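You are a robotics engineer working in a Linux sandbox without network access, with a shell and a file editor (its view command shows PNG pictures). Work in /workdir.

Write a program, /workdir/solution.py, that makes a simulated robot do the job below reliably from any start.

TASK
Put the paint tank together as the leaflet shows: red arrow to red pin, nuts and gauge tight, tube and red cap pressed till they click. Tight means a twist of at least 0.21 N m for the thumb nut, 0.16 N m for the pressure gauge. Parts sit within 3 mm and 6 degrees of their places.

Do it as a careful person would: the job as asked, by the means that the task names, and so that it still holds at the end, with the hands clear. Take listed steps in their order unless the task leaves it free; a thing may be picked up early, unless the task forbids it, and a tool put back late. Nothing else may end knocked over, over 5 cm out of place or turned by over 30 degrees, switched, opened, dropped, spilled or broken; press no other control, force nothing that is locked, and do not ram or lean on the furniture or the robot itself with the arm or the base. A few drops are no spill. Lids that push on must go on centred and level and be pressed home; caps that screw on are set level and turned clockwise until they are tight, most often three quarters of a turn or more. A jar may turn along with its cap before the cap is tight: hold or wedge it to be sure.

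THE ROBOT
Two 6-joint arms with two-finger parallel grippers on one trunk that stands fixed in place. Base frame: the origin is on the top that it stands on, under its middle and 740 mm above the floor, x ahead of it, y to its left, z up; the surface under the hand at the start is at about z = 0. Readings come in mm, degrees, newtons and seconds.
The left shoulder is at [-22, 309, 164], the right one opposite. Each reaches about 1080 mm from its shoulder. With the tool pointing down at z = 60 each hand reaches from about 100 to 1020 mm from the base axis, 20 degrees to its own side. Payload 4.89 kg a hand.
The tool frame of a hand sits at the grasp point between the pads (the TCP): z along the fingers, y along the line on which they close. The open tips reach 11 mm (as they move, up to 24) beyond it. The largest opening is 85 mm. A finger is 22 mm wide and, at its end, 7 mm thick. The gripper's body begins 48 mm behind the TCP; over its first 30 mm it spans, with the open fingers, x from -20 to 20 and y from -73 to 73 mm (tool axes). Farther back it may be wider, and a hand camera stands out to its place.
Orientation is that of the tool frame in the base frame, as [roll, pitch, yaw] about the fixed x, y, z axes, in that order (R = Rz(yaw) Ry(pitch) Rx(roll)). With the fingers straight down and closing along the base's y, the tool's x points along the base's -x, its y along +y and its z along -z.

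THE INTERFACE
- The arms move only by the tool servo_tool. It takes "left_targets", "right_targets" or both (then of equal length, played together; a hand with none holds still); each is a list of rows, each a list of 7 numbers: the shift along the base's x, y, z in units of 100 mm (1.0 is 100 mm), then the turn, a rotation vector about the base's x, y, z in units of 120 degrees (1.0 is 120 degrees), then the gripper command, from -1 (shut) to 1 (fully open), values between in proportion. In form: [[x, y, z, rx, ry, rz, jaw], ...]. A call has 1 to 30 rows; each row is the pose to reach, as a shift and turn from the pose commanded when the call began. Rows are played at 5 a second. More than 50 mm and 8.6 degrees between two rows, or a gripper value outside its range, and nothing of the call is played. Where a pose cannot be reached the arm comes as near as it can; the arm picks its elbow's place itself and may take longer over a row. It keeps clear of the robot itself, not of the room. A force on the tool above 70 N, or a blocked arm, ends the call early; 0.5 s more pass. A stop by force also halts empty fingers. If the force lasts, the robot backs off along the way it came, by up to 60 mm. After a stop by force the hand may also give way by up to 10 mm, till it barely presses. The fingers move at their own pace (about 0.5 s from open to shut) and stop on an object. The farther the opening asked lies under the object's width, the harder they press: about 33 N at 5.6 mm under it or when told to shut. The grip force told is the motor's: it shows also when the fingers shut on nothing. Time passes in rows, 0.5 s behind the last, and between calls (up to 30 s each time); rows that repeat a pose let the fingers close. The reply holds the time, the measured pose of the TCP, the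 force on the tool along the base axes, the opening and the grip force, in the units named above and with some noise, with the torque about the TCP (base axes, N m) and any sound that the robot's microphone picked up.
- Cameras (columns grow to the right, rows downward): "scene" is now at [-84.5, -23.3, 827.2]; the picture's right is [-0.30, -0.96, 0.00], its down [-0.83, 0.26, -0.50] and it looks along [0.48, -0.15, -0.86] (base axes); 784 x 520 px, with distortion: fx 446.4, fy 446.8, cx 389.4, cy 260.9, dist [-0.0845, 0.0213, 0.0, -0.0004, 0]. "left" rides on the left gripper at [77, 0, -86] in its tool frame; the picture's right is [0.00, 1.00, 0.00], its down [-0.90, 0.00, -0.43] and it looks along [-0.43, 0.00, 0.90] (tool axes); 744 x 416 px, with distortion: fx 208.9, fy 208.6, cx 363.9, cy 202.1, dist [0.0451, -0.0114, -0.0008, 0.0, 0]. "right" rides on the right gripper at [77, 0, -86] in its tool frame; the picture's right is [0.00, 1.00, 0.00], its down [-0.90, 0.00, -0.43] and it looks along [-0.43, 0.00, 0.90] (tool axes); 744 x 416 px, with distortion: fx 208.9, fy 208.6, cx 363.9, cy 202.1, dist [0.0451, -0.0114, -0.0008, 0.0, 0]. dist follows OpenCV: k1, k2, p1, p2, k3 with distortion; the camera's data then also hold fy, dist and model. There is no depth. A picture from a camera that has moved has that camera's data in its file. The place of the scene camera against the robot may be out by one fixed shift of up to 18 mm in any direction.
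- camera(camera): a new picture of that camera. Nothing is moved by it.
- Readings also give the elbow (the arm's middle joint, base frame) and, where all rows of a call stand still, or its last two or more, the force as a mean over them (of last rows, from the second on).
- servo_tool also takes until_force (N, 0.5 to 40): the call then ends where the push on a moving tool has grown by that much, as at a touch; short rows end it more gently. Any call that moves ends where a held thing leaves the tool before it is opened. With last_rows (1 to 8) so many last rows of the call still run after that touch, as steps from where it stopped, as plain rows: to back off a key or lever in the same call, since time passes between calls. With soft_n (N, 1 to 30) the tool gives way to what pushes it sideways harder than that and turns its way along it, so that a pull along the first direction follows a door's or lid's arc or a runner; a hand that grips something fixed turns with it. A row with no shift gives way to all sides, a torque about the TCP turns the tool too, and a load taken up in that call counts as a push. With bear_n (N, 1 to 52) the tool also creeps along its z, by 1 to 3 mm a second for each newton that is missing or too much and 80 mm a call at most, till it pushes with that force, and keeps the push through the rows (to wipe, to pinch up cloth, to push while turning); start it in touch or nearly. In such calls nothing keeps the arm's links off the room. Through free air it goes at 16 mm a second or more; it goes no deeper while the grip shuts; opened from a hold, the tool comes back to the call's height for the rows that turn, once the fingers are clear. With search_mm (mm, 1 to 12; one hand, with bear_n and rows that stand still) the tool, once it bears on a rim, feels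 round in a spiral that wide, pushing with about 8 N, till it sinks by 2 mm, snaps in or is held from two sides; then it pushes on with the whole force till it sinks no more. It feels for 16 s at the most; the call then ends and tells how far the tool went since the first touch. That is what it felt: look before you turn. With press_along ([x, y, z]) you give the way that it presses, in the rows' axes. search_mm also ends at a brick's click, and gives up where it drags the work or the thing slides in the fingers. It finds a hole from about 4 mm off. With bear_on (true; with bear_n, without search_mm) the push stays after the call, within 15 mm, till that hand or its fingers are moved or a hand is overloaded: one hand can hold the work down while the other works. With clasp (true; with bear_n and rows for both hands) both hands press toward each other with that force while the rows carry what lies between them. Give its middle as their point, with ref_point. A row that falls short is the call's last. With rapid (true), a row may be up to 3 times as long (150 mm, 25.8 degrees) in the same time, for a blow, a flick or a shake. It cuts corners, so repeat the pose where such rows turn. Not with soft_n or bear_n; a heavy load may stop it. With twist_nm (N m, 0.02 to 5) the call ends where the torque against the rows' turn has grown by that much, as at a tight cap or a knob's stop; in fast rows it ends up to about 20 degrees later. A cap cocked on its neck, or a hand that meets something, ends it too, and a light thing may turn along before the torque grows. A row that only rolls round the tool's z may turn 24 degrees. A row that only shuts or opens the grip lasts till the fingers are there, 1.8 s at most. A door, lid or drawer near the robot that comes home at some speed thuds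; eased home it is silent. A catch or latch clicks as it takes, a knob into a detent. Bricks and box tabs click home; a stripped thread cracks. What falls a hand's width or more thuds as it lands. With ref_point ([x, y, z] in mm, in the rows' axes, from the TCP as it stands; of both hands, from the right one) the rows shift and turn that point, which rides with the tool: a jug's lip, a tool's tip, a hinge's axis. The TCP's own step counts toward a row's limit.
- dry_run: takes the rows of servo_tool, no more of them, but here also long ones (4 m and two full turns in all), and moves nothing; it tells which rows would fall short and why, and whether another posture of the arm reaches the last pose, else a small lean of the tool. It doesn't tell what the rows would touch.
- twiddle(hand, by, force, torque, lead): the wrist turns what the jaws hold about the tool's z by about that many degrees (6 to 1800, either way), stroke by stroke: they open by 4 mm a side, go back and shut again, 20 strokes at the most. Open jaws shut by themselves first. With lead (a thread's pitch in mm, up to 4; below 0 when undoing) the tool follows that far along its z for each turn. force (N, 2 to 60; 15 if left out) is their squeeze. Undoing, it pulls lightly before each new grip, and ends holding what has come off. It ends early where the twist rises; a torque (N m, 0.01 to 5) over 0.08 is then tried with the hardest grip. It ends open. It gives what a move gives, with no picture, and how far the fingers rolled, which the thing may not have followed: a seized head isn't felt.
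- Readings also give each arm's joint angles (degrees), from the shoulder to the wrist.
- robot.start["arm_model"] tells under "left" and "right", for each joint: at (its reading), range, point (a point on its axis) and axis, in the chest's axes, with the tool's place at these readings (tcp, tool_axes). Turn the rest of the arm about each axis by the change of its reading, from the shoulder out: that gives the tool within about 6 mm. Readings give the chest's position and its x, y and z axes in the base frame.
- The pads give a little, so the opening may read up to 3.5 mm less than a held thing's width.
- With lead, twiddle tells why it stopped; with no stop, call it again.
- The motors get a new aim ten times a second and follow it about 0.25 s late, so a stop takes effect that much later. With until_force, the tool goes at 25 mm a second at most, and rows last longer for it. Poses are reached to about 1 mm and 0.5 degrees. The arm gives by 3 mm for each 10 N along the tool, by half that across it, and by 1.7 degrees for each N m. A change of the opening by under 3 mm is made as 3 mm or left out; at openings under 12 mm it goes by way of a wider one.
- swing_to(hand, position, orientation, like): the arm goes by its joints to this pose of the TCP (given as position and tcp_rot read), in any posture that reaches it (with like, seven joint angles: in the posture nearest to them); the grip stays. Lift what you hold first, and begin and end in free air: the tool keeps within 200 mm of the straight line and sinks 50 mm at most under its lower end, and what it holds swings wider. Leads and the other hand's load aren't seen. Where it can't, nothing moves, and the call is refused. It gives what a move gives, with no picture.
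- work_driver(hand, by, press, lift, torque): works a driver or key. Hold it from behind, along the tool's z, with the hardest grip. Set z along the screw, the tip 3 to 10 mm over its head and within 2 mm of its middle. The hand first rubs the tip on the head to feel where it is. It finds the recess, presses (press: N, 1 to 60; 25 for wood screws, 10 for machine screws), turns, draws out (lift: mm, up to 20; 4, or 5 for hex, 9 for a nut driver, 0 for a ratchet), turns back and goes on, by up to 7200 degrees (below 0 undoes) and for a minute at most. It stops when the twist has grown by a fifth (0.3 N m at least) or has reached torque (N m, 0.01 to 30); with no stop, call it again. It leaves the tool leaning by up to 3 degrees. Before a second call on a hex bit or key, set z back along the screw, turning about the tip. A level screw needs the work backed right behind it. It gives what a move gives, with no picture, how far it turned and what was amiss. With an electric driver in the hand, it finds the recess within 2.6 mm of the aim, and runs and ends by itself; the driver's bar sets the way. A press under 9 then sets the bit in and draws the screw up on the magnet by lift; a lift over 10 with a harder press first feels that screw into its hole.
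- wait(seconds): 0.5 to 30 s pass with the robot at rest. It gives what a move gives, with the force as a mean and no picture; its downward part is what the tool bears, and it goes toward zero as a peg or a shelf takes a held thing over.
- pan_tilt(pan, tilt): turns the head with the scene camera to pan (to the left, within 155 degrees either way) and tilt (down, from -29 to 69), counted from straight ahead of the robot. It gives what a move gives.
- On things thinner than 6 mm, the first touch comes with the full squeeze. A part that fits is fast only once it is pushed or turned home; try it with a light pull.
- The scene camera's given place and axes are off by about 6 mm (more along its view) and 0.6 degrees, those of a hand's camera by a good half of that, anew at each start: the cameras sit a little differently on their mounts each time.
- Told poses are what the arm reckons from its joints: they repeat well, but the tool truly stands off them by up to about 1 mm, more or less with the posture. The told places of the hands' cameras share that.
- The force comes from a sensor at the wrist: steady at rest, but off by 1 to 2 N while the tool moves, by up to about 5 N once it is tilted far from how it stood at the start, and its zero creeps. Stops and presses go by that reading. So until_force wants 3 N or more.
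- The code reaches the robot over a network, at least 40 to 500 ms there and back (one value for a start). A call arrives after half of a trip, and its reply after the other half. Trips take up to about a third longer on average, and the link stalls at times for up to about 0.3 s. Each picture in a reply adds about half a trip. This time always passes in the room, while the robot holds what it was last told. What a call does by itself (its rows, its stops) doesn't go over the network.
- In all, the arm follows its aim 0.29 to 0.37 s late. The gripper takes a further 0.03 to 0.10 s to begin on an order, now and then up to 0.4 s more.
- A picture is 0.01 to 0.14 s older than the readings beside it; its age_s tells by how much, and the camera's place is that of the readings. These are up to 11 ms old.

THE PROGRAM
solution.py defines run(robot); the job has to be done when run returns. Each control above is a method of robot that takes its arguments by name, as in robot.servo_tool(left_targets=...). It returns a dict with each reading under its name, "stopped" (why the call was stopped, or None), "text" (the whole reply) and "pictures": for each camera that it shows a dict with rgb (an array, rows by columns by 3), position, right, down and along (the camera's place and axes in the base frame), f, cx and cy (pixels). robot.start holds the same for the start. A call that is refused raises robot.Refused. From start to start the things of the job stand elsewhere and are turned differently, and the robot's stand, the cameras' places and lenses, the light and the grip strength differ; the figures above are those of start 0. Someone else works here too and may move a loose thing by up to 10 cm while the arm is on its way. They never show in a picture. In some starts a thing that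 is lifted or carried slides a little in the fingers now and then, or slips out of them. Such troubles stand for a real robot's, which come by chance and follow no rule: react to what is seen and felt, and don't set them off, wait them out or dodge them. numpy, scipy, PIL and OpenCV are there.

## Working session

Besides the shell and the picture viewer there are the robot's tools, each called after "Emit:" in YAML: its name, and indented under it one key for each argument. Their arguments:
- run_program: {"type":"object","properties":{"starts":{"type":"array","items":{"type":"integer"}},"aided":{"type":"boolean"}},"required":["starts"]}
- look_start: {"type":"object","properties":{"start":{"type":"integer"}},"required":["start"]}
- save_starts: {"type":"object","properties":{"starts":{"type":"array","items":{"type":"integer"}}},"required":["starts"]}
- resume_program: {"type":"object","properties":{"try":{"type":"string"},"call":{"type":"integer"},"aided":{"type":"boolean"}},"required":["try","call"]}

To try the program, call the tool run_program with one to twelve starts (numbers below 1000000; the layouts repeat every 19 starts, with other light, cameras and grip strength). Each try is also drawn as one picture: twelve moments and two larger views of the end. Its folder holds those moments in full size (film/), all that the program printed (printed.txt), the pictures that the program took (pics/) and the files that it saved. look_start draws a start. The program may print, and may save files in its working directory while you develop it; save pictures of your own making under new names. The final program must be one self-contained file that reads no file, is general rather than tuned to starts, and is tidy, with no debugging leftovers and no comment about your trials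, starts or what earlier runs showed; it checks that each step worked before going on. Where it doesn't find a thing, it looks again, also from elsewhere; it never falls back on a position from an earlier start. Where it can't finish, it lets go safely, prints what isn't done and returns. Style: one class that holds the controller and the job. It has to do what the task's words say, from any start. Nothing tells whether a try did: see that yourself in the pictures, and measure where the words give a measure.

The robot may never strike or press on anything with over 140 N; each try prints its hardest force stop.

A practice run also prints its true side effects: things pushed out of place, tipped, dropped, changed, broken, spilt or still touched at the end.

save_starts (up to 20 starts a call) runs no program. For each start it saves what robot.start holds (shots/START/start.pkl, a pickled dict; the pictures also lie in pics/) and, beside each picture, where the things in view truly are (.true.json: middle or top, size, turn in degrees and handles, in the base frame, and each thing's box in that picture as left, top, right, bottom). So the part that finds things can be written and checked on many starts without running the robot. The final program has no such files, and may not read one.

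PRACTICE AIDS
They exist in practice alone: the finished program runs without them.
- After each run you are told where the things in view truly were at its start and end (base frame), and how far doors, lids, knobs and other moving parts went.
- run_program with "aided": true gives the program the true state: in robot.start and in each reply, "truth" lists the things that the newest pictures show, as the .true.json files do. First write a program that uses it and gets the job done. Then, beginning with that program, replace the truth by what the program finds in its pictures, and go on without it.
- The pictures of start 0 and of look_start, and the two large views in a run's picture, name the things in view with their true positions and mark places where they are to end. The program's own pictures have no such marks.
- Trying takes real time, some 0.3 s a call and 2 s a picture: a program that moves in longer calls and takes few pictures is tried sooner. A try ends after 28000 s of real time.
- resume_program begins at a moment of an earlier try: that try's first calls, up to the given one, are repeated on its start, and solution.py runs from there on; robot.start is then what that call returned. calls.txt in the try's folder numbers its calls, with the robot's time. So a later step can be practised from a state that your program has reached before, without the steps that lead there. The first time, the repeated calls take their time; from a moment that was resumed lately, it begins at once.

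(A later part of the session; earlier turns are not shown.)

View /workdir/pics/a.png

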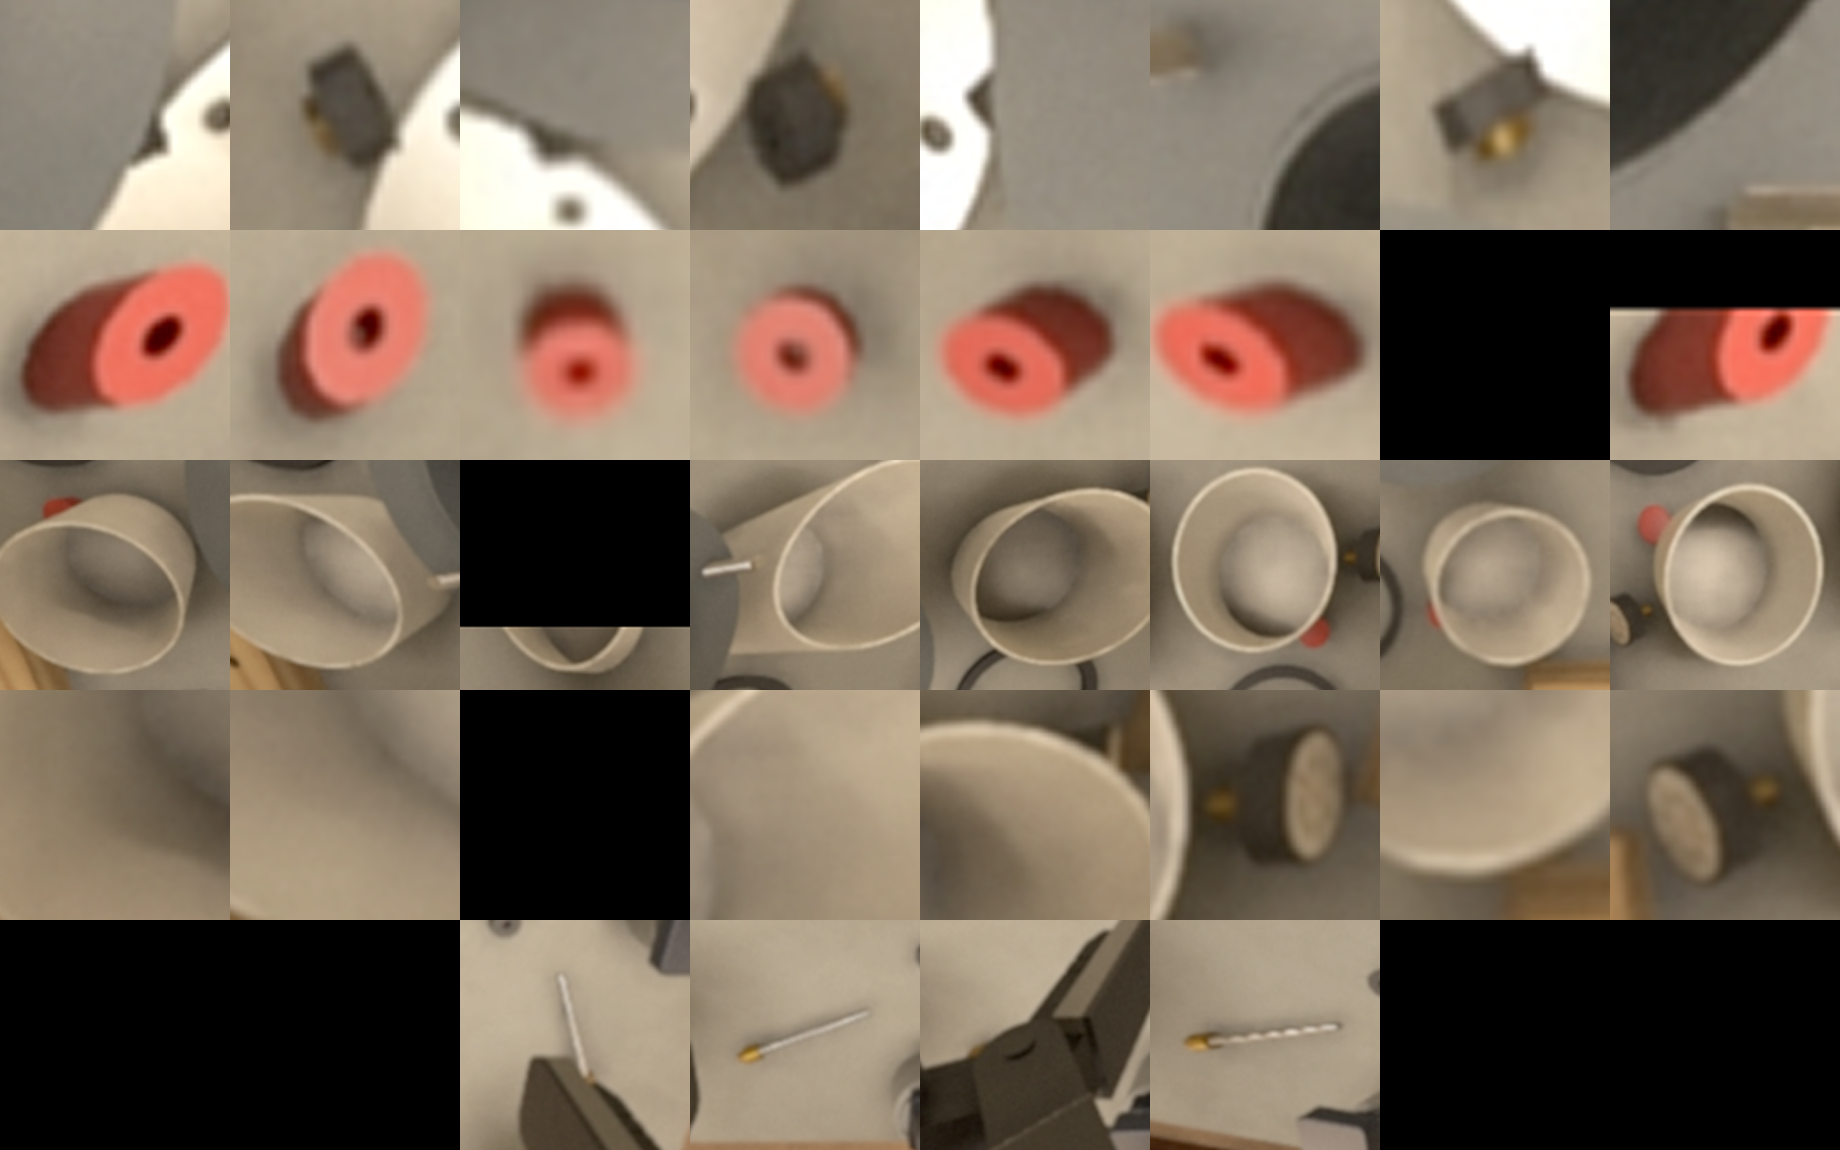

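```bash
cd /workdir && cat mk.sh && wc -l src/*.py && cat src/0_head.py src/1_motion.py
```

```text
#!/bin/bash
# builds core.py (importable) and solution.py; an optional dev tail replaces the entry point
cd /workdir; cat src/[0-8]_*.py > core.py
if [ -n "$1" ]; then cat core.py $1 > solution.py; else cat core.py src/9_run.py > solution.py; fi
python3 -m py_compile solution.py
  211 src/0_head.py
  314 src/1_motion.py
   76 src/2_view.py
  154 src/3_match.py
  233 src/4_survey.py
  241 src/5_handle.py
  167 src/6_job.py
    3 src/9_run.py
 1399 total
"""Puts the paint tank together: liner, gasket, cover, four nuts, gauge, tube, red cap.

Lengths are in mm, angles in degrees and forces in N. A pose is a point and a rotation
matrix in the base frame.
"""

from collections import namedtuple
from types import SimpleNamespace

import cv2
import numpy as np
from scipy.ndimage import map_coordinates, maximum_filter
from scipy.optimize import least_squares
from scipy.signal import fftconvolve
from scipy.spatial.transform import Rotation

HANDS = ("left", "right")
UP = np.array([0.0, 0.0, 1.0])
LEVEL = np.zeros(2)

# The arm: link lengths, sideways offsets, and the joint ranges less a reserve.
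UPPER_ARM, FOREARM, WRIST, HAND = 425.0, 392.0, 100.0, 242.0
SHOULDER_OFFSET, ELBOW_OFFSET, WRIST_OFFSET = 138.0, 7.0, 134.0
JOINT_LOW = np.array([-165.0, -90.0, 14.0, -60.0, 15.0, -168.0])
JOINT_HIGH = np.array([165.0, 107.0, 160.0, 268.0, 165.0, 168.0])
# How far the robot itself keeps the hand from each of the arm's first links.
OWN_RESERVE = (38, 17, 24, 4, 8)
OPEN = 85.0
HOVER, SEAT_HOVER = 48.0, 25.0
# The further room that a path leaves round things where it can; where it can't, the arm goes slowly.
BERTH = 20.0

# The tank and its cover. Heights are those of the assembled tank.
FLANGE_RADIUS, FLANGE_Z = 92.0, 112.0
BORE_RADIUS, COLLAR_Z = 54.5, 118.0
BOLT_CIRCLE, STUD_Z, PIN_Z = 79.0, 141.0, 132.0
STUD_ANGLES = (45.0, 225.0, 135.0, 315.0)
COVER_Z = 120.0
PLATE, BOSS, PORT, STEM = 5.0, 26.0, 28.0, 40.0
FITTING_CIRCLE, ARROW_CIRCLE = 47.1, 60.5
BLOCK_PITCH = 70.0
LEAFLET_WIDTH, LEAFLET_DEPTH, LEAFLET_HEIGHT, BACK_WALL = 420.0, 184.0, 265.0, 185.0

# What shows of a thing: circles and, where a foot is given, outlines of upright cylinders.
# The sign is 1 where the channel is higher outside, -1 where inside, 0 where it may be either.
Ring = namedtuple("Ring", "radius top sign channel foot out angle sides",
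                  defaults=(0, "light", None, 0.0, 0.0, 0))
RINGS = {
    "tank": [Ring(FLANGE_RADIUS, FLANGE_Z), Ring(BORE_RADIUS + 1, COLLAR_Z)],
    "liner": [Ring(53.7, 102, -1), Ring(50.9, 102, 1)],
    "gasket": [Ring(70, 8, 1, foot=0), Ring(58, 0, -1, foot=8)],
    "cover": [Ring(FLANGE_RADIUS, PLATE, -1)],
    "nut": [Ring(13.7, 16, 1, foot=5), Ring(4.3, 16, 1)],
    "gauge": [Ring(18.1, 37.3, -1), Ring(21, 37.3, 1, foot=20)],
    "tube": [Ring(9, 136, -1, "warm", 122)],
    "cap": [Ring(14, 20, -1, "red", 0)],
}
# The same in more detail, for measuring. Angles count from the pin or the arrow.
DETAILS = {
    **RINGS,
    "tank": [Ring(FLANGE_RADIUS, FLANGE_Z), Ring(BORE_RADIUS, COLLAR_Z, 1),
             Ring(2.5, PIN_Z, -1, "red", FLANGE_Z, BOLT_CIRCLE)],
    "cover": [Ring(FLANGE_RADIUS, PLATE), Ring(4, BOSS, 1), Ring(12.2, BOSS),
              Ring(5.2, PLATE + 0.5, -1, "red", out=ARROW_CIRCLE, sides=3),
              Ring(5, PORT, 1, out=FITTING_CIRCLE, angle=90),
              Ring(12.5, BOSS, 1, foot=PLATE + 0.5, out=FITTING_CIRCLE, angle=-90),
              *[Ring(4.1, PLATE, 1, out=BOLT_CIRCLE, angle=a) for a in (0, *STUD_ANGLES)]],
}
# The score that a sighting needs, and the height at which a thing's foot waits.
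LEAST_SCORE = {"tank": 0.62, "liner": 0.34, "gasket": 0.7, "cover": 0.72, "nut": 0.8,
               "gauge": 0.5, "tube": 0.8, "cap": 0.8}
REST = {"gauge": 30.0, "tube": 4.0}
# The room that things take, as upright cylinders: way out, angle, radius, foot, top.
BULK = {
    "tank": [(0, 0, 76, 0, 12), (0, 0, 58, 0, COLLAR_Z), (0, 0, FLANGE_RADIUS, 102, FLANGE_Z),
             (BOLT_CIRCLE, 0, 4, FLANGE_Z, PIN_Z),
             *[(BOLT_CIRCLE, a, 4, FLANGE_Z, STUD_Z) for a in STUD_ANGLES]],
    "liner": [(0, 0, 54, 0, 102)],
    "gasket": [(0, 0, 70, 0, 8)],
    "cover": [(0, 0, FLANGE_RADIUS, 0, PLATE), (0, 0, 12, 0, BOSS), (FITTING_CIRCLE, 90, 9, 0, PORT),
              (FITTING_CIRCLE, -90, 14, 0, 30), (FITTING_CIRCLE, -90, 5, 0, STEM),
              (69, -90, 8, 0, 24)],
    "nut": [(0, 0, 14, 0, 16)],
    "gauge": [(0, 0, 21, 18, 37), (0, 0, 8, 0, 18)],
    "tube": [(0, 0, 4, 0, 120), (0, 0, 9, 120, 146)],
    "cap": [(0, 0, 14, 0, 20)],
    "block": [*[(out, 0, 28, 0, 40) for out in (-37, -18, 0, 18, 37)],
              *[(58, angle, 11, 0, 40) for angle in (18, -18, 162, -162)]],
}
# Where the pads hold a part (above its foot, out from its axis, beyond the TCP), the opening
# on the way to it, the width that the fingers then read, and how far the tool may lean.
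Grip = namedtuple("Grip", "height out depth opening width lean")
GRIPS = {
    "liner": Grip(95, 51.8, 18, 26, 5, 0),
    "gasket": Grip(4, 64, 22, 30, 11.6, 70),
    "cover": Grip(16, 0, 16.5, 44, 24, 10),
    "nut": Grip(10, 0, 17.5, 44, 27.6, 70),
    "gauge": Grip(28, 0, 13, 53, 41.6, 60),
    "tube": Grip(130, 0, 13, 36, 18, 60),
    "cap": Grip(12, 0, 17, 44, 28, 70),
}
# Heights of a part's foot on the tank: where it would meet a rim if it missed, under which it is
# surely in, how far it is lowered, where it then rests, and where it is once it is home.
Seat = namedtuple("Seat", "rim entered lowest rest home")
SEATS = {
    "liner": Seat(STUD_Z, 100, 20, 12.5, 12.5),
    "gasket": Seat(STUD_Z, 122, 113, FLANGE_Z, FLANGE_Z),
    "cover": Seat(STUD_Z, 126, 115, COVER_Z, COVER_Z),
    "nut": Seat(STUD_Z, 137, 129, 133, 125.5),
    "gauge": Seat(COVER_Z + PORT, 145.5, 139, 143, 138.5),
    "tube": Seat(COVER_Z + BOSS, 120, 32, 26, 24.5),
    "cap": Seat(COVER_Z + STEM, 155, 146, 149.5, 148),
}
WIDE, SMALL = ("liner", "gasket", "cover"), ("nut", "gauge", "cap")
# How far each value of a part's pose may be off what is expected, in the fingers or in its seat.
PLAY = {"liner": (2, 2, 3, 0, 2, 2), "gasket": (7, 7, 4, 0, 4, 4), "cover": (2, 2, 3, 2, 2, 2)}
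ROD_RADIUS = 3.5
# How far the liner swings toward the fingers as they open.
LINER_SWING = 1.5
# How far from the liner's axis the shut fingertips meet its wall.
LINER_WALL = 47.4
# The leaflet's steps: a part, the radius and angle of its spot on the tank, and what is done to
# it there. One tight nut alone would lever the cover up, so all four are run down first.
Step = namedtuple("Step", "kind spot finish")
STEPS = [*[Step(kind, (0, 0), "settle") for kind in WIDE],
         *[Step("nut", (BOLT_CIRCLE, angle), "run_down") for angle in STUD_ANGLES],
         *[Step("nut", (BOLT_CIRCLE, angle), "tighten") for angle in STUD_ANGLES[::-1]],
         Step("gauge", (FITTING_CIRCLE, 90), "tighten"), Step("tube", (0, 0), "press"),
         Step("cap", (FITTING_CIRCLE, -90), "press")]
# The pitch of a part's thread, and the twist in N m that it is turned to.
THREADS = {"nut": (1.25, 0.3), "gauge": (1.5, 0.22)}
ATTEMPTS = 7


def spin(axis, degrees):
    """The rotation matrix of a turn about one of the base's axes."""
    return Rotation.from_euler(axis, degrees, degrees=True).as_matrix()


def tool_axes(yaw, lean=0.0):
    """Fingers down, camera behind them as seen along yaw, fingers leaning that way by lean."""
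    return spin("z", yaw) @ spin("y", -lean) @ np.diag([-1.0, 1.0, -1.0])


def turn_between(first, second):
    """The rotation vector that takes one orientation to another."""
    return Rotation.from_matrix(second @ np.swapaxes(first, -1, -2)).as_rotvec(degrees=True)


def polar(radius, degrees, z=0.0):
    """Points given by radius, angle and height."""
    a = np.radians(degrees)
    return np.stack(np.broadcast_arrays(radius * np.cos(a), radius * np.sin(a), z), -1)


def bearing(vector):
    """The direction of a vector as seen from above."""
    return float(np.degrees(np.arctan2(vector[1], vector[0])))


def apart(a, b):
    """The distance between two points as seen from above."""
    return float(np.hypot(a[0] - b[0], a[1] - b[1]))


def wrap(degrees):
    """The same angle between -180 and 180."""
    return (degrees + 180.0) % 360.0 - 180.0


def tip_reach(opening):
    """How far the fingertips stand beyond the TCP at an opening."""
    return float(np.interp(opening, [0, 28, 50, 70, OPEN], [24.3, 24.2, 21.4, 16.5, 11.0]))


def stance(pose):
    """The axes of a thing whose pose is x, y, z, yaw and a tilt about x and y."""
    return Rotation.from_rotvec([*pose[4:6], 0], degrees=True).as_matrix() @ spin("z", pose[3])


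def tilt_of(axis):
    """The tilt about x and y that takes the upright to a direction."""
    return polar(np.degrees(np.arctan2(np.hypot(*axis[:2]), axis[2])), bearing(axis) + 90)[:2]


def tool_pose(hold, place, yaw, tilt=LEVEL):
    """The pose of the tool that has a hold on a part which stands at a place."""
    turn = stance([*place, yaw, *tilt])
    return place + turn @ hold[0], turn @ hold[1]


class Thing:
    """A thing with the middle of its foot at a place; once fitted it has a spot on the tank."""

    def __init__(self, kind, place, yaw=0.0, spot=None):
        self.kind, self.place, self.yaw, self.spot = kind, np.array(place, float), yaw, spot
        self.tilt, self.bulk = LEVEL, BULK.get(kind, ())

    @property
    def pose(self):
        return np.r_[self.place, self.yaw, self.tilt]

    @pose.setter
    def pose(self, pose):
        self.place, self.yaw, self.tilt = np.array(pose[:3]), pose[3], np.array(pose[4:])


class Setback(Exception):
    """A step did not work out; it may at another attempt."""


class PaintTankJob:
    """The controller for both arms and the job that it does."""

    def __init__(self, robot):
        self.robot = robot
        self.reply = robot.start
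        chest = np.array(robot.start["chest position"], float)
        self.base = {h: chest + robot.start["arm_model"][h]["point"][0] for h in HANDS}
        self.mount = {h: np.zeros(6) for h in HANDS}
        self.hand = "right"
        self.opening = OPEN
        self.clear_z, self.way_out = 0.0, UP
        self.heading, self.shunned = tool_axes(0), []
        self.held = self.hold = self.source = None
        self.snapped = False
        self.things = []
        self.tank = self.leaflet = self.wall = None
        self.block = Thing("block", (0, 0, 0))
        self.chance = np.random.default_rng(0)
        self.steps = list(STEPS)

    # ------------------------------------------------------------------ readings and moves

    def call(self, control, **arguments):
        try:
            self.reply = getattr(self.robot, control)(**arguments)
        except self.robot.Refused as reason:
            raise Setback(f"the robot refused: {reason}") from reason
        self.snapped |= any(line.startswith("heard") and ("snap" in line or "click" in line)
                            for line in self.reply["text"].splitlines())

    def reading(self, name, hand=None):
        return np.array(self.reply[f"{hand or self.hand}_{name}"], float)

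    def pose(self, hand=None):
        axes = Rotation.from_euler("xyz", self.reading("tcp_rot", hand), degrees=True).as_matrix()
        return self.reading("position", hand), axes

    def posture(self, hand=None):
        return np.delete(self.reading("joint angles", hand), 2)

    def width(self, hand=None):
        return float(self.reading("grip_width", hand))

    def play(self, shifts, turns, **options):
        """Plays rows of shifts and turns in one call; true if the call ran to its end."""
        jaw = np.full((len(shifts), 1), 2 * self.opening / OPEN - 1)
        rows = np.hstack([np.asarray(shifts) / 100.0, np.asarray(turns) / 120.0, jaw])
        self.call("servo_tool", **{f"{self.hand}_targets": rows.tolist()}, **options)
        if self.held and not self.grips(self.held):
            kind, self.held = self.held.kind, None
            raise Setback(f"the {kind} has left the fingers")
        return not self.reply["stopped"]

    def grips(self, item):
        """Whether the fingers stand as wide as they do on a part."""
        width = GRIPS[item.kind].width
        return abs(self.width() - width) < min(4, 0.6 * width)

    def shift(self, by, turn=(0, 0, 0), step=30.0, **options):
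        """Moves the tool along a straight line; true if nothing stopped it."""
        count = max(1, int(np.ceil(max(np.linalg.norm(by) / step, np.linalg.norm(turn) / 8))))
        for first in range(0, count, 30):
            share = np.arange(1, min(30, count - first) + 1)[:, None] / count
            if not self.play(share * by, share * turn, **options):
                return False
        return True

    def move(self, point, axes, **options):
        """Moves the tool straight to a pose; true if nothing stopped it."""
        here, now = self.pose()
        return self.shift(point - here, turn_between(now, axes), **options)

    def set_fingers(self, opening):
        self.opening = float(opening)
        self.shift(np.zeros(3))

    def travel(self, point, axes):
        """Takes the tool to a pose on a path that keeps the arm and its load clear."""
        self.heading = axes
        path = self.plan_path(self.solve(point[None], axes[None])[0])
        points, frames = self.skeleton(path)[1:]
        strides = np.where(self.clearance(path[::5], berth=BERTH) > 0, 46, 22)
        self.clear_z, self.way_out, kept = 0.0, UP, [0]
        for i in range(1, len(points) - 1):
            if (np.linalg.norm(points[i + 1] - points[kept[-1]]) > strides[i // 5]
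                    or np.linalg.norm(turn_between(frames[kept[-1]], frames[i + 1])) > 8):
                kept.append(i)
        kept.append(len(points) - 1)
        for first in range(0, len(kept) - 1, 21):
            start, rows = kept[first], kept[first + 1:first + 22]
            if not self.play(points[rows] - points[start], turn_between(frames[start], frames[rows])):
                raise Setback(f"the arm was stopped: {self.reply['stopped']}")
        here, now = self.pose()
        if np.linalg.norm(here - point) > 8 or np.linalg.norm(turn_between(now, axes)) > 4:
            raise Setback("the arm fell short of its pose")
        self.clear_z = point[2]

    def rise(self):
        """Draws the tool straight back to the height at which it last arrived."""
        self.shift(self.way_out / self.way_out[2] * max(self.clear_z - self.pose()[0][2], 0), step=12)

    # ------------------------------------------------------------------ the arm's geometry

    def solve(self, points, axes):
        """The joint angles for tool poses; NaN where a pose is out of reach."""
        mirror = np.array([1.0, -1.0 if self.hand == "left" else 1.0, 1.0])
        x, z = axes[:, :, 0] * mirror, axes[:, :, 2] * mirror
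        wrist = (points - self.base[self.hand]) * mirror - HAND * z
        with np.errstate(invalid="ignore"):
            swing = (np.arctan2(wrist[:, 1], wrist[:, 0])
                     - np.arcsin(WRIST_OFFSET / np.hypot(wrist[:, 0], wrist[:, 1])))
            out, side = polar(1, np.degrees(swing)), polar(1, np.degrees(swing) + 90)
            dip = np.arctan2(-(z * out).sum(1), -z[:, 2])
            reach = (wrist * out).sum(1) - WRIST * np.cos(dip)
            rise = wrist[:, 2] + WRIST * np.sin(dip)
            elbow = np.arccos((reach ** 2 + rise ** 2 - UPPER_ARM ** 2 - FOREARM ** 2)
                              / (2 * UPPER_ARM * FOREARM))
            shoulder = np.arctan2(reach, rise) - np.arctan2(
                FOREARM * np.sin(elbow), UPPER_ARM + FOREARM * np.cos(elbow))
            back = np.sin(dip)[:, None] * UP - np.cos(dip)[:, None] * out
            roll = np.arctan2((np.cross(back, x) * z).sum(1), (back * x).sum(1))
            joints = np.degrees(np.stack([swing, shoulder, elbow, shoulder + elbow - dip,
                                          np.arccos((z * side).sum(1)), roll], 1))
            joints[~((joints >= JOINT_LOW) & (joints <= JOINT_HIGH)).all(1)] = np.nan
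        return joints

    def skeleton(self, joints, hand=None):
        """For postures: the corners of the arm from its foot outward, then the tool poses."""
        hand = hand or self.hand
        swing, shoulder, elbow, bend, tilt, roll = np.radians(joints).T[:, :, None]
        out, side = polar(1, joints[:, 0]), polar(1, joints[:, 0] + 90)
        dip = shoulder + elbow - bend
        upper = UPPER_ARM * (np.sin(shoulder) * out + np.cos(shoulder) * UP)
        fore = FOREARM * (np.sin(shoulder + elbow) * out + np.cos(shoulder + elbow) * UP)
        link = np.cos(dip) * out - np.sin(dip) * UP
        z = np.cos(tilt) * side - np.sin(tilt) * (np.cos(dip) * UP + np.sin(dip) * out)
        x = -np.cos(roll) * link - np.sin(roll) * np.cross(z, link)
        wrist = upper + fore + WRIST_OFFSET * side
        corners = np.stack([
            0 * out - 110 * UP, 0 * out, (SHOULDER_OFFSET + 10) * side,
            (SHOULDER_OFFSET + 10) * side + upper, ELBOW_OFFSET * side + upper,
            ELBOW_OFFSET * side + upper + fore, wrist, wrist + WRIST * link,
            wrist + WRIST * link + 100 * z, wrist + WRIST * link + HAND * z], 1)
        mirror = np.array([1.0, -1.0 if hand == "left" else 1.0, 1.0])
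        corners, x, z = corners * mirror + self.base[hand], x * mirror, z * mirror
        return corners[:, :-1], corners[:, -1], np.stack([x, np.cross(z, x), z], 2)

    @staticmethod
    def arm_balls(corners):
        """Balls that fill the links: their centres, radii and the link of each."""
        links = ((66, 2), (62, 2), (56, 8), (60, 3), (46, 8), (56, 3), (50, 3), (48, 3))
        centres, radii, owners = [], [], []
        for i, (radius, count) in enumerate(links):
            for share in np.arange(count) / (count - (i == len(links) - 1)):
                centres.append(corners[:, i] + share * (corners[:, i + 1] - corners[:, i]))
                radii.append(max(radius, 62 - 50 * share) if i in (2, 4) else radius)
                owners.append(i)
        return np.stack(centres, 1), np.array(radii, float), np.array(owners)

    @staticmethod
    def tool_balls(opening):
        """Balls that fill the gripper and its camera, as x, y, z, radius in the tool frame."""
        tip, half = tip_reach(opening), opening / 2
        balls = [(0, 0, -112, 44), (0, 0, -84, 42), (50, 0, -116, 22), (82, 0, -97, 32)]
        for s in (-1, 1):
            balls += [(x, s * (half + 4), tip - z, 6) for x in (-6, 6) for z in (6, 17)]
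            balls += [(0, s * (half + 7), tip - 30, 13), (0, s * (half + 12), tip - 46, 17),
                      (0, s * (34 + 0.26 * opening), -44, 20), (0, s * 48, -72, 24)]
        return np.array(balls, float)

    def load_balls(self):
        """Small balls on the outside of the held part, in the tool frame."""
        points = np.vstack([
            polar(out, angle) + polar(radius, np.linspace(0, 360, 4 + int(radius / 3))[1:], z)
            for out, angle, radius, foot, top in self.held.bulk
            for z in np.linspace(foot, top, 2 + int((top - foot) / 25))])
        return np.c_[(points - self.hold[0]) @ self.hold[1], np.full(len(points), 2.0)]

    def obstacles(self, ignore):
        """The things on the table as upright cylinders: x, y, radius, foot, top."""
        rows = [(0.0, 0.0, 60.0, 0.0, 200.0)]
        for item in self.things:
            for out, angle, radius, foot, top in item.bulk if item is not ignore else ():
                x, y, z = item.place + polar(out, item.yaw + angle)
                rows.append((x, y, radius, z + foot, z + top))
        return np.array(rows)

    def clearance(self, joints, opening=None, ignore=None, berth=0.0):
        """For postures: the room left round the arm, the gripper and a load, less reserves."""
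        room = np.full(len(joints), -999.0)
        valid = ~np.isnan(joints).any(1)
        if valid.any():
            room[valid] = self.gaps(joints[valid], opening, ignore, berth).min(1)
        return room

    def gaps(self, joints, opening=None, ignore=None, berth=0.0):
        """The same for each of the balls that move."""
        corners, points, frames = self.skeleton(joints)
        arm, arm_radii, owners = self.arm_balls(corners)
        if self.hand == "right":
            # The shoulder stands out sideways, and on its way it may have had to pass the tank.
            nearest = np.maximum(joints[:, 0] + 90, bearing(self.tank.place - corners[0, 1]))
            arm[:, np.argmax(owners == 2)] = corners[:, 1] + polar(SHOULDER_OFFSET + 21, nearest)
        tool = self.tool_balls(max(self.width(), self.opening) if opening is None else opening)
        finger = tool[:, 3] < 10
        if self.held and ignore is not self.held:
            tool = np.vstack([tool, self.load_balls()])
            finger = np.r_[finger, np.zeros(len(tool) - len(finger), bool)]
        held = points[:, None] + np.einsum("nij,kj->nki", frames, tool[:, :3])
        moving = owners >= 2
        centres = np.concatenate([arm[:, moving], held], 1)
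        radii = np.r_[arm_radii[moving] + 12, tool[:, 3] + np.where(tool[:, 3] > 15, 4, 1.5)]
        x, y, z = centres.transpose(2, 0, 1)
        gaps = [np.where(np.r_[np.zeros(moving.sum(), bool), finger], 99.0, z)]
        if self.wall is not None:
            gaps.append(y - self.wall)
        if self.leaflet is not None:
            gaps.append(self.leaflet_gap(centres))
        for cx, cy, radius, foot, top in self.obstacles(ignore):
            gaps.append(self.box_gap(np.hypot(x - cx, y - cy) - radius,
                                     np.maximum(foot - z, z - top)) - berth)
        gaps.append(np.hypot(x + 0.08 * z, y) - 45)
        gaps = np.min(gaps, 0) - radii
        gaps[gaps[:, 0] < 0, 0] *= 10

        other = HANDS[1 - HANDS.index(self.hand)]
        far_corners, far_point, far_frame = self.skeleton(self.posture(other)[None], other)
        far, far_radii, _ = self.arm_balls(far_corners)
        far_tool = self.tool_balls(OPEN)
        far = np.vstack([far[0], far_point + far_tool[:, :3] @ far_frame[0].T])
        for centre, radius in zip(far, np.r_[far_radii, far_tool[:, 3]]):
            gaps = np.minimum(gaps, np.linalg.norm(centres - centre, axis=2) - radii - radius - 15)
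        outer = np.r_[owners[moving] >= 6, np.ones(len(tool), bool)]
        gripper = np.r_[np.zeros(moving.sum(), bool), np.ones(len(tool), bool)]
        camera = np.r_[np.zeros(moving.sum()), tool[:, 0] > 40]
        for i in np.flatnonzero(owners <= 4):
            reserve = np.maximum(OWN_RESERVE[owners[i]] - 19 * camera, 4)
            gap = np.linalg.norm(centres - arm[:, i, None], axis=2) - radii - reserve
            mine = gripper if owners[i] == 4 else outer
            gaps[:, mine] = np.minimum(gaps, gap - arm_radii[i])[:, mine]
        return gaps

    @staticmethod
    def box_gap(a, b):
        """The distance from a body that is bounded by two faces at right angles."""
        return np.hypot(np.maximum(a, 0), np.maximum(b, 0)) + np.minimum(np.maximum(a, b), 0)

    def leaflet_gap(self, points):
        """The distance from the leaflet's stand and from the wall behind it."""
        local = (points - self.leaflet.place) @ spin("z", self.leaflet.yaw)
        depth, across, height = np.moveaxis(local, -1, 0)
        slope = np.arctan2(LEAFLET_HEIGHT, LEAFLET_DEPTH)
        face = np.maximum(height * np.cos(slope) - depth * np.sin(slope), height - LEAFLET_HEIGHT)
        stand = self.box_gap(face, np.abs(across) - LEAFLET_WIDTH / 2) - 5
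        return np.minimum(stand, self.leaflet.place[0] + BACK_WALL - points[..., 0])

    def plan_path(self, goal):
        """Postures from the present one to a goal: straight, by higher poses, or roundabout."""
        if np.isnan(goal).any():
            raise Setback("a pose is out of the arm's reach")
        ends = np.array([self.posture(), goal])
        at_ends = {berth: self.gaps(ends, berth=berth) for berth in (0.0, BERTH)}
        _, points, frames = self.skeleton(ends)

        def line(stops, step):
            return np.vstack([np.linspace(a, b, int(np.abs(b - a).max() / step) + 2)
                              for a, b in zip(stops, stops[1:])])

        def clear(stops, berth=0.0):
            path = line(stops, 2.0)
            away = np.linalg.norm(self.skeleton(path)[1][:, None] - points, axis=2)
            # Near its ends a path may be as tight as they are.
            floor = np.minimum(at_ends[berth], at_ends[berth].min(1, keepdims=True).clip(-berth, 8))
            needed = floor - 0.5 + (0.06 + 0.01 * berth) * np.maximum(away - 15, 0)[:, :, None]
            enough = self.gaps(path, berth=berth) >= np.minimum(needed.min(1), 8.0)
            return path, np.logical_and.accumulate(enough.all(1))

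        def length(stops):
            return (np.abs(np.diff(stops, axis=0) * [2, 2, 2, 1, 1, 1]).max(1) + 3).sum()

        def ways_out(end):
            ways = [UP * h for h in (40, 90, 150, 220)]
            ways += [UP * h - frames[end][:, 2] * d for d, h in ((70, 0), (70, 70), (150, 60))]
            found = self.solve(points[end] + np.array(ways), np.array([frames[end]] * len(ways)))
            return [[ends[end]]] + [[ends[end], q] for q in found if not np.isnan(q).any()
                                    and clear([ends[end], q])[1].all()]

        def grow(tree, target):
            route = min(tree, key=lambda stops: length([stops[-1], target]))
            path, free = clear([route[-1], target])
            if free[1]:
                tree.append(route + [path[free][-1]])
            return free.all()

        trees = ways_out(0), ways_out(1)
        routes = sorted((a + b[::-1] for a in trees[0] for b in trees[1]), key=length)
        for berths in ((BERTH, 0.0), (0.0,)):
            for stops in routes:
                if all(clear(stops, berth)[1].all() for berth in berths):
                    return line(stops, 0.4)
        for turn in range(800):
            stray = self.chance.normal(0, (20, 20, 25, 8, 8, 30))
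            stray[3] += stray[1] + stray[2]
            target = ends[0] + self.chance.uniform() * (goal - ends[0]) + stray
            grow(trees[turn % 2], np.clip(target, JOINT_LOW, JOINT_HIGH))
            if grow(trees[1 - turn % 2], trees[turn % 2][-1][-1]):
                stops, short = trees[0][-1] + trees[1][-1][::-1], [0]
                while short[-1] < len(stops) - 1:
                    short.append(max(i for i in range(short[-1] + 1, len(stops)) if i == short[-1] + 1
                                     or clear([stops[short[-1]], stops[i]])[1].all()))
                return line([stops[i] for i in short], 0.4)
        raise Setback("no clear path for the arm")
```

```bash
cd /workdir && cat src/2_view.py src/3_match.py
```

```text
    # ------------------------------------------------------------------ pictures

    def look(self, camera=None):
        """A picture, by default from the hand's camera, once the robot has come to rest."""
        camera = camera or self.hand
        self.call("wait", seconds=0.5)
        return self.view(camera, self.robot.camera(camera=camera)["pictures"][camera])

    def view(self, camera, picture):
        """A picture with its camera's data and a mask of what the robot doesn't hide."""
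        axes = np.array([picture["right"], picture["down"], picture["along"]]).T
        rgb = cv2.GaussianBlur(picture["rgb"].astype(np.float32), (0, 0), 0.6)
        red, green, blue = np.log(rgb + 8).transpose(2, 0, 1)
        view = SimpleNamespace(
            camera=camera, origin=np.array(picture["position"], float),
            axes=Rotation.from_matrix(axes).as_matrix(), bend=np.array(picture["dist"], float),
            focal=np.array([picture["f"], picture["fy"]]),
            middle=np.array([picture["cx"], picture["cy"]]),
            light=np.log(rgb.mean(2) + 8), red=red - green, warm=green - blue)
        view.free = self.unhidden(view)
        return view

    def stand(self, view):
        """Where a camera truly stood: its told pose, corrected for how it sits on its mount."""
        mount = self.mount.get(view.camera, np.zeros(6))
        return (view.origin + view.axes @ mount[:3],
                view.axes @ Rotation.from_rotvec(mount[3:], degrees=True).as_matrix())

    def project(self, view, points):
        """The pixels of points; far outside the picture for those that the lens can't see."""
        origin, axes = self.stand(view)
        local = (points - origin) @ axes
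        flat = local[..., :2] / np.maximum(local[..., 2:], 1e-3)
        beyond = np.maximum(np.linalg.norm(flat, axis=-1, keepdims=True) / 2.12, 1)
        x, y = np.moveaxis(flat / beyond, -1, 0)
        k1, k2, p1, p2, k3 = view.bend
        r2 = x * x + y * y
        scale = 1 + r2 * (k1 + r2 * (k2 + r2 * k3))
        bent = np.stack([x * scale + 2 * p1 * x * y + p2 * (r2 + 2 * x * x),
                         y * scale + 2 * p2 * x * y + p1 * (r2 + 2 * y * y)], -1)
        return bent * np.minimum(beyond, 10) * view.focal + view.middle

    def unhidden(self, view):
        """The pixels that show neither the camera's own gripper nor an arm."""
        free = np.ones(view.light.shape, np.uint8)
        corner = np.array([(x, y, z) for x in (0, 1) for y in (0, 1) for z in (0, 1)], float)
        globe = np.vstack([polar(np.cos(t), np.arange(0, 360, 30), np.sin(t))
                           for t in np.radians([-70, -35, 0, 35, 70])])
        bodies = []
        for hand in HANDS:
            point, frame = self.pose(hand)
            centres, radii, owners = self.arm_balls(self.skeleton(self.posture(hand)[None], hand)[0])
            shown = owners < (5 if hand == view.camera else 9)
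            bodies += [c + r * globe for c, r in zip(centres[0, shown], radii[shown])]
            if hand != view.camera:
                bodies += [point + frame @ ball[:3] + (ball[3] + 3) * globe
                           for ball in self.tool_balls(self.width(hand))]
                continue
            half, tip = self.width(hand) / 2, tip_reach(self.width(hand))
            pad = (-12, half - 1, tip - 42) + corner * (24, 13, 43)
            knuckle = np.vstack([(-16, half - 1, tip - 40) + corner * (32, 26, 8),
                                 (-21, 8, -70) + corner * (42, 62, 14)])
            body = (-30, -38, -75) + corner * (60, 76, 28)
            bodies += [point + (part * (1, s, 1)) @ frame.T
                       for part in (pad, knuckle, body) for s in (-1, 1)]
        for body in bodies:
            self.cover_up(view, free, body)
        free[[0, 1, -2, -1]] = 0
        free[:, [0, 1, -2, -1]] = 0
        return free

    @staticmethod
    def sample(image, pixels):
        """An image's values at pixels of any array shape; 0 outside it."""
        return map_coordinates(image, [pixels[..., 1], pixels[..., 0]], order=1, output=float)

    # ------------------------------------------------------------------ finding shapes

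    def slopes(self, view, channel, free, grid, z):
        """An image as seen from above at a height: its edge directions, and where it has data."""
        pixels = self.project(view, np.dstack([grid.real, grid.imag, np.full(grid.shape, z)]))
        pixels = pixels.astype(np.float32)
        image = cv2.remap(getattr(view, channel), pixels, None, cv2.INTER_LINEAR,
                          borderMode=cv2.BORDER_REPLICATE)
        seen = cv2.erode(cv2.remap(free, pixels, None, cv2.INTER_NEAREST), np.ones((3, 3)))
        along_x, along_y = np.gradient(cv2.GaussianBlur(image, (0, 0), 0.8))
        slope = along_x + 1j * along_y
        faint = 0.02 if channel == "light" else 0.08
        return seen * slope / np.sqrt(np.abs(slope) ** 2 + faint ** 2), seen

    def scan(self, view, rings, middle, span, behind=()):
        """Places round a point where concentric rings show, the best first, with their scores."""
        widest = max(ring.radius for ring in rings)
        pitch = 2.0 if widest > 30 else 1.4
        steps = np.arange(-span - widest, span + widest, pitch)
        grid = (middle[0] + steps)[:, None] + 1j * (middle[1] + steps)
        away = grid - complex(*view.origin[:2])
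        free = self.unshaded(view, behind)
        score = shown = 0.0
        for ring in rings:
            near = np.arange(-int(ring.radius / pitch) - 1, int(ring.radius / pitch) + 2) * pitch
            offset = near[:, None] + 1j * near
            band = np.maximum(1 - np.abs(np.abs(offset) - ring.radius) / pitch, 0)
            band /= band.sum() * len(rings)
            outward = -np.exp(1j * np.angle(offset))
            field, seen = self.slopes(view, ring.channel, free, grid, middle[2] + ring.top)
            if ring.foot is not None:
                low, _ = self.slopes(view, ring.channel, free, grid, middle[2] + ring.foot)
                field = (field * (ring.sign * (field * away.conj()).real > 0)
                         + low * (ring.sign * (low * away.conj()).real <= 0))
            field, outward = (ring.sign * field, outward) if ring.sign else (field ** 2, outward ** 2)
            score = score + fftconvolve(field, band * outward.conj(), "same").real
            shown = shown + fftconvolve(seen, band, "same")
        score = score / np.maximum(shown, 0.6)
        peaks = (score == maximum_filter(score, int(min(widest, 20)))) & (score > 0.2)
        peaks &= np.abs(grid - complex(*middle[:2])) < span * 1.3
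        order = np.argsort(-score[peaks])[:12]
        return [(np.array([g.real, g.imag, middle[2]]), s)
                for g, s in zip(grid[peaks][order], score[peaks][order])]

    def unshaded(self, view, things, level=0.0):
        """A view's free pixels less those that things cover with what stands above a level."""
        free = view.free.copy()
        for item in things:
            for out, angle, radius, foot, top in item.bulk:
                foot = max(foot, level - item.place[2])
                rim = item.place + polar(out, item.yaw + angle) + polar(radius, np.arange(0, 360, 15))
                if top > foot:
                    self.cover_up(view, free, np.vstack([rim + foot * UP, rim + top * UP]))
        return free

    def cover_up(self, view, mask, corners):
        """Clears the pixels of a mask that a convex body covers."""
        ahead = corners[(corners - view.origin) @ view.axes[:, 2] > 5]
        if len(ahead) > 2:
            cv2.fillConvexPoly(mask, cv2.convexHull(self.project(view, ahead).astype(np.int32)), 0)

    def contrast(self, view, channel, points, gaps):
        """How clearly a channel is higher a gap before points than a gap beyond them."""
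        before, beyond = self.project(view, points - gaps), self.project(view, points + gaps)
        image = getattr(view, channel)
        seen = self.sample(view.free, before) * self.sample(view.free, beyond) > 0.99
        return seen * np.tanh((self.sample(image, before) - self.sample(image, beyond)) / 0.15)

    @staticmethod
    def outline(ring, eye):
        """Points of a ring as seen from a place, with their tangents and outward normals."""
        centre = polar(ring.out, ring.angle)
        if ring.sides:
            faces = np.repeat(ring.angle + 180 + np.arange(ring.sides) * 360 / ring.sides, 7)
            along = np.tile(np.linspace(-0.7, 0.7, 7), ring.sides) * np.tan(np.pi / ring.sides)
            points = polar(ring.radius, faces, ring.top) + polar(ring.radius * along, faces + 90)
            return centre + points, polar(1, faces + 90), polar(1, faces)
        angles = np.linspace(0, 360, int(np.clip(1.2 * ring.radius + 12, 16, 90)), endpoint=False)
        heights, tangents = np.full(len(angles), float(ring.top)), polar(1, angles + 90)
        if ring.foot is not None and apart(eye, centre) > ring.radius:
            toward = bearing(eye - centre)
            half = np.degrees(np.arccos(ring.radius / apart(eye, centre)))
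            heights[np.abs(wrap(angles - toward)) < half] = ring.foot
            slant = apart(eye, centre) / np.linalg.norm(eye - centre)
            count = int(max(ring.top - ring.foot, 0) * slant / 2)
            flank = np.linspace(ring.foot, ring.top, count + 2)[1:-1]
            angles = np.r_[angles, np.repeat([toward - half, toward + half], len(flank))]
            heights = np.r_[heights, flank, flank]
            tangents = np.vstack([tangents, np.tile(UP, (2 * len(flank), 1))])
        return centre + polar(ring.radius, angles, heights), tangents, polar(1, angles)

    def edges(self, view, free, ring, pose, reach):
        """The edges that a picture shows near a ring's outline, to a fraction of a pixel."""
        axes = stance(pose)
        local, tangents, normals = self.outline(ring, (view.origin - pose[:3]) @ axes)
        pixels, ahead, outside = (self.project(view, pose[:3] + (local + 0.2 * d) @ axes.T)
                                  for d in (0, tangents, normals))
        across = (ahead - pixels)[:, ::-1] * (1, -1)
        across *= np.sign((across * (outside - pixels)).sum(1))[:, None]
        across /= np.linalg.norm(across, axis=1)[:, None] + 1e-9
        steps = np.arange(-reach - 1, reach + 1.01, 0.25)
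        lines = pixels[:, None] + steps[:, None] * across[:, None]
        seen = self.sample(free, lines[:, ::4]).min(1) > 0.99
        profile = cv2.remap(getattr(view, ring.channel), lines.astype(np.float32), None,
                            cv2.INTER_CUBIC)
        if ring.channel == "light":
            profile = np.exp(profile) / np.exp(profile).mean(1, keepdims=True)
        rise, steps = profile[:, 4:] - profile[:, :-4], steps[2:-2]
        strength = rise * ring.sign if ring.sign else np.abs(rise)
        middle = strength[:, 1:-1]
        crest = (middle >= strength[:, :-2]) & (middle > strength[:, 2:]) & (middle > 0)
        best = 1 + np.argmax(crest * middle / (1 + (steps[1:-1] / reach) ** 2), 1)
        rows = np.arange(len(best))
        a, b, c = (strength[rows, best + i] for i in (-1, 0, 1))
        found = seen & crest[rows, best - 1] & (b > (0.025 if ring.channel == "light" else 0.06))
        offset = steps[best] + 0.125 * (a - c) / np.minimum(a - 2 * b + c, -1e-9)
        return SimpleNamespace(
            view=view, local=local[found], across=across[found], count=len(seen), seen=seen.sum(),
            pixels=(pixels + offset[:, None] * across)[found],
            bloom=np.outer(np.sign(rise[rows, best])[found], np.eye(2)[int(ring.channel != "light")]))

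    def fit(self, views, rings, pose, slack, behind=(), mount=None):
        """Fits a thing's pose, and a camera's mount if one is named, to the edges in views.

        The slack tells how far each value of the pose may be off. Gives the pose and the
        share of the outline in sight that bears it out.
        """
        reaches = (14, 7, 3, 1.5) if slack[0] > 5 else (4, 2.5, 1.5)
        state = np.r_[pose, self.mount[mount] if mount else np.zeros(6), 0.0, 0.0]
        slack = np.r_[slack, np.repeat([3.0, 0.4] if mount else [0, 0], 3), 0.2, 0.8]
        loose, first = slack > 0, np.r_[pose, np.zeros(8)]
        level = pose[2] + min(min(ring.top, ring.top if ring.foot is None else ring.foot)
                              for ring in rings)
        masks = [self.unshaded(view, behind, level + 1) for view in views]

        def misses(values):
            state[loose] = values
            if mount:
                self.mount[mount] = state[6:12].copy()
            axes = stance(state)
            return np.concatenate([
                ((self.project(e.view, state[:3] + e.local @ axes.T) - e.pixels) * e.across).sum(1)
                - e.bloom @ state[12:] for e in found] + [(state - first)[loose] / slack[loose] * 0.3])

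        for reach in reaches:
            found = [self.edges(view, free, ring, state[:6], reach)
                     for view, free in zip(views, masks) for ring in rings]
            result = least_squares(misses, state[loose], loss="cauchy", f_scale=reach / 5,
                                   x_scale=slack[loose], max_nfev=25)
            allowed = np.concatenate([np.abs(e.bloom) @ (0.8, 1.4) for e in found])
            near = (np.abs(misses(result.x)[:-loose.sum()]) < allowed).sum()
        least = 0.35 * sum(e.count for e in found) / np.sqrt(len(views))
        return state[:6], near / max(sum(e.seen for e in found), least)
```

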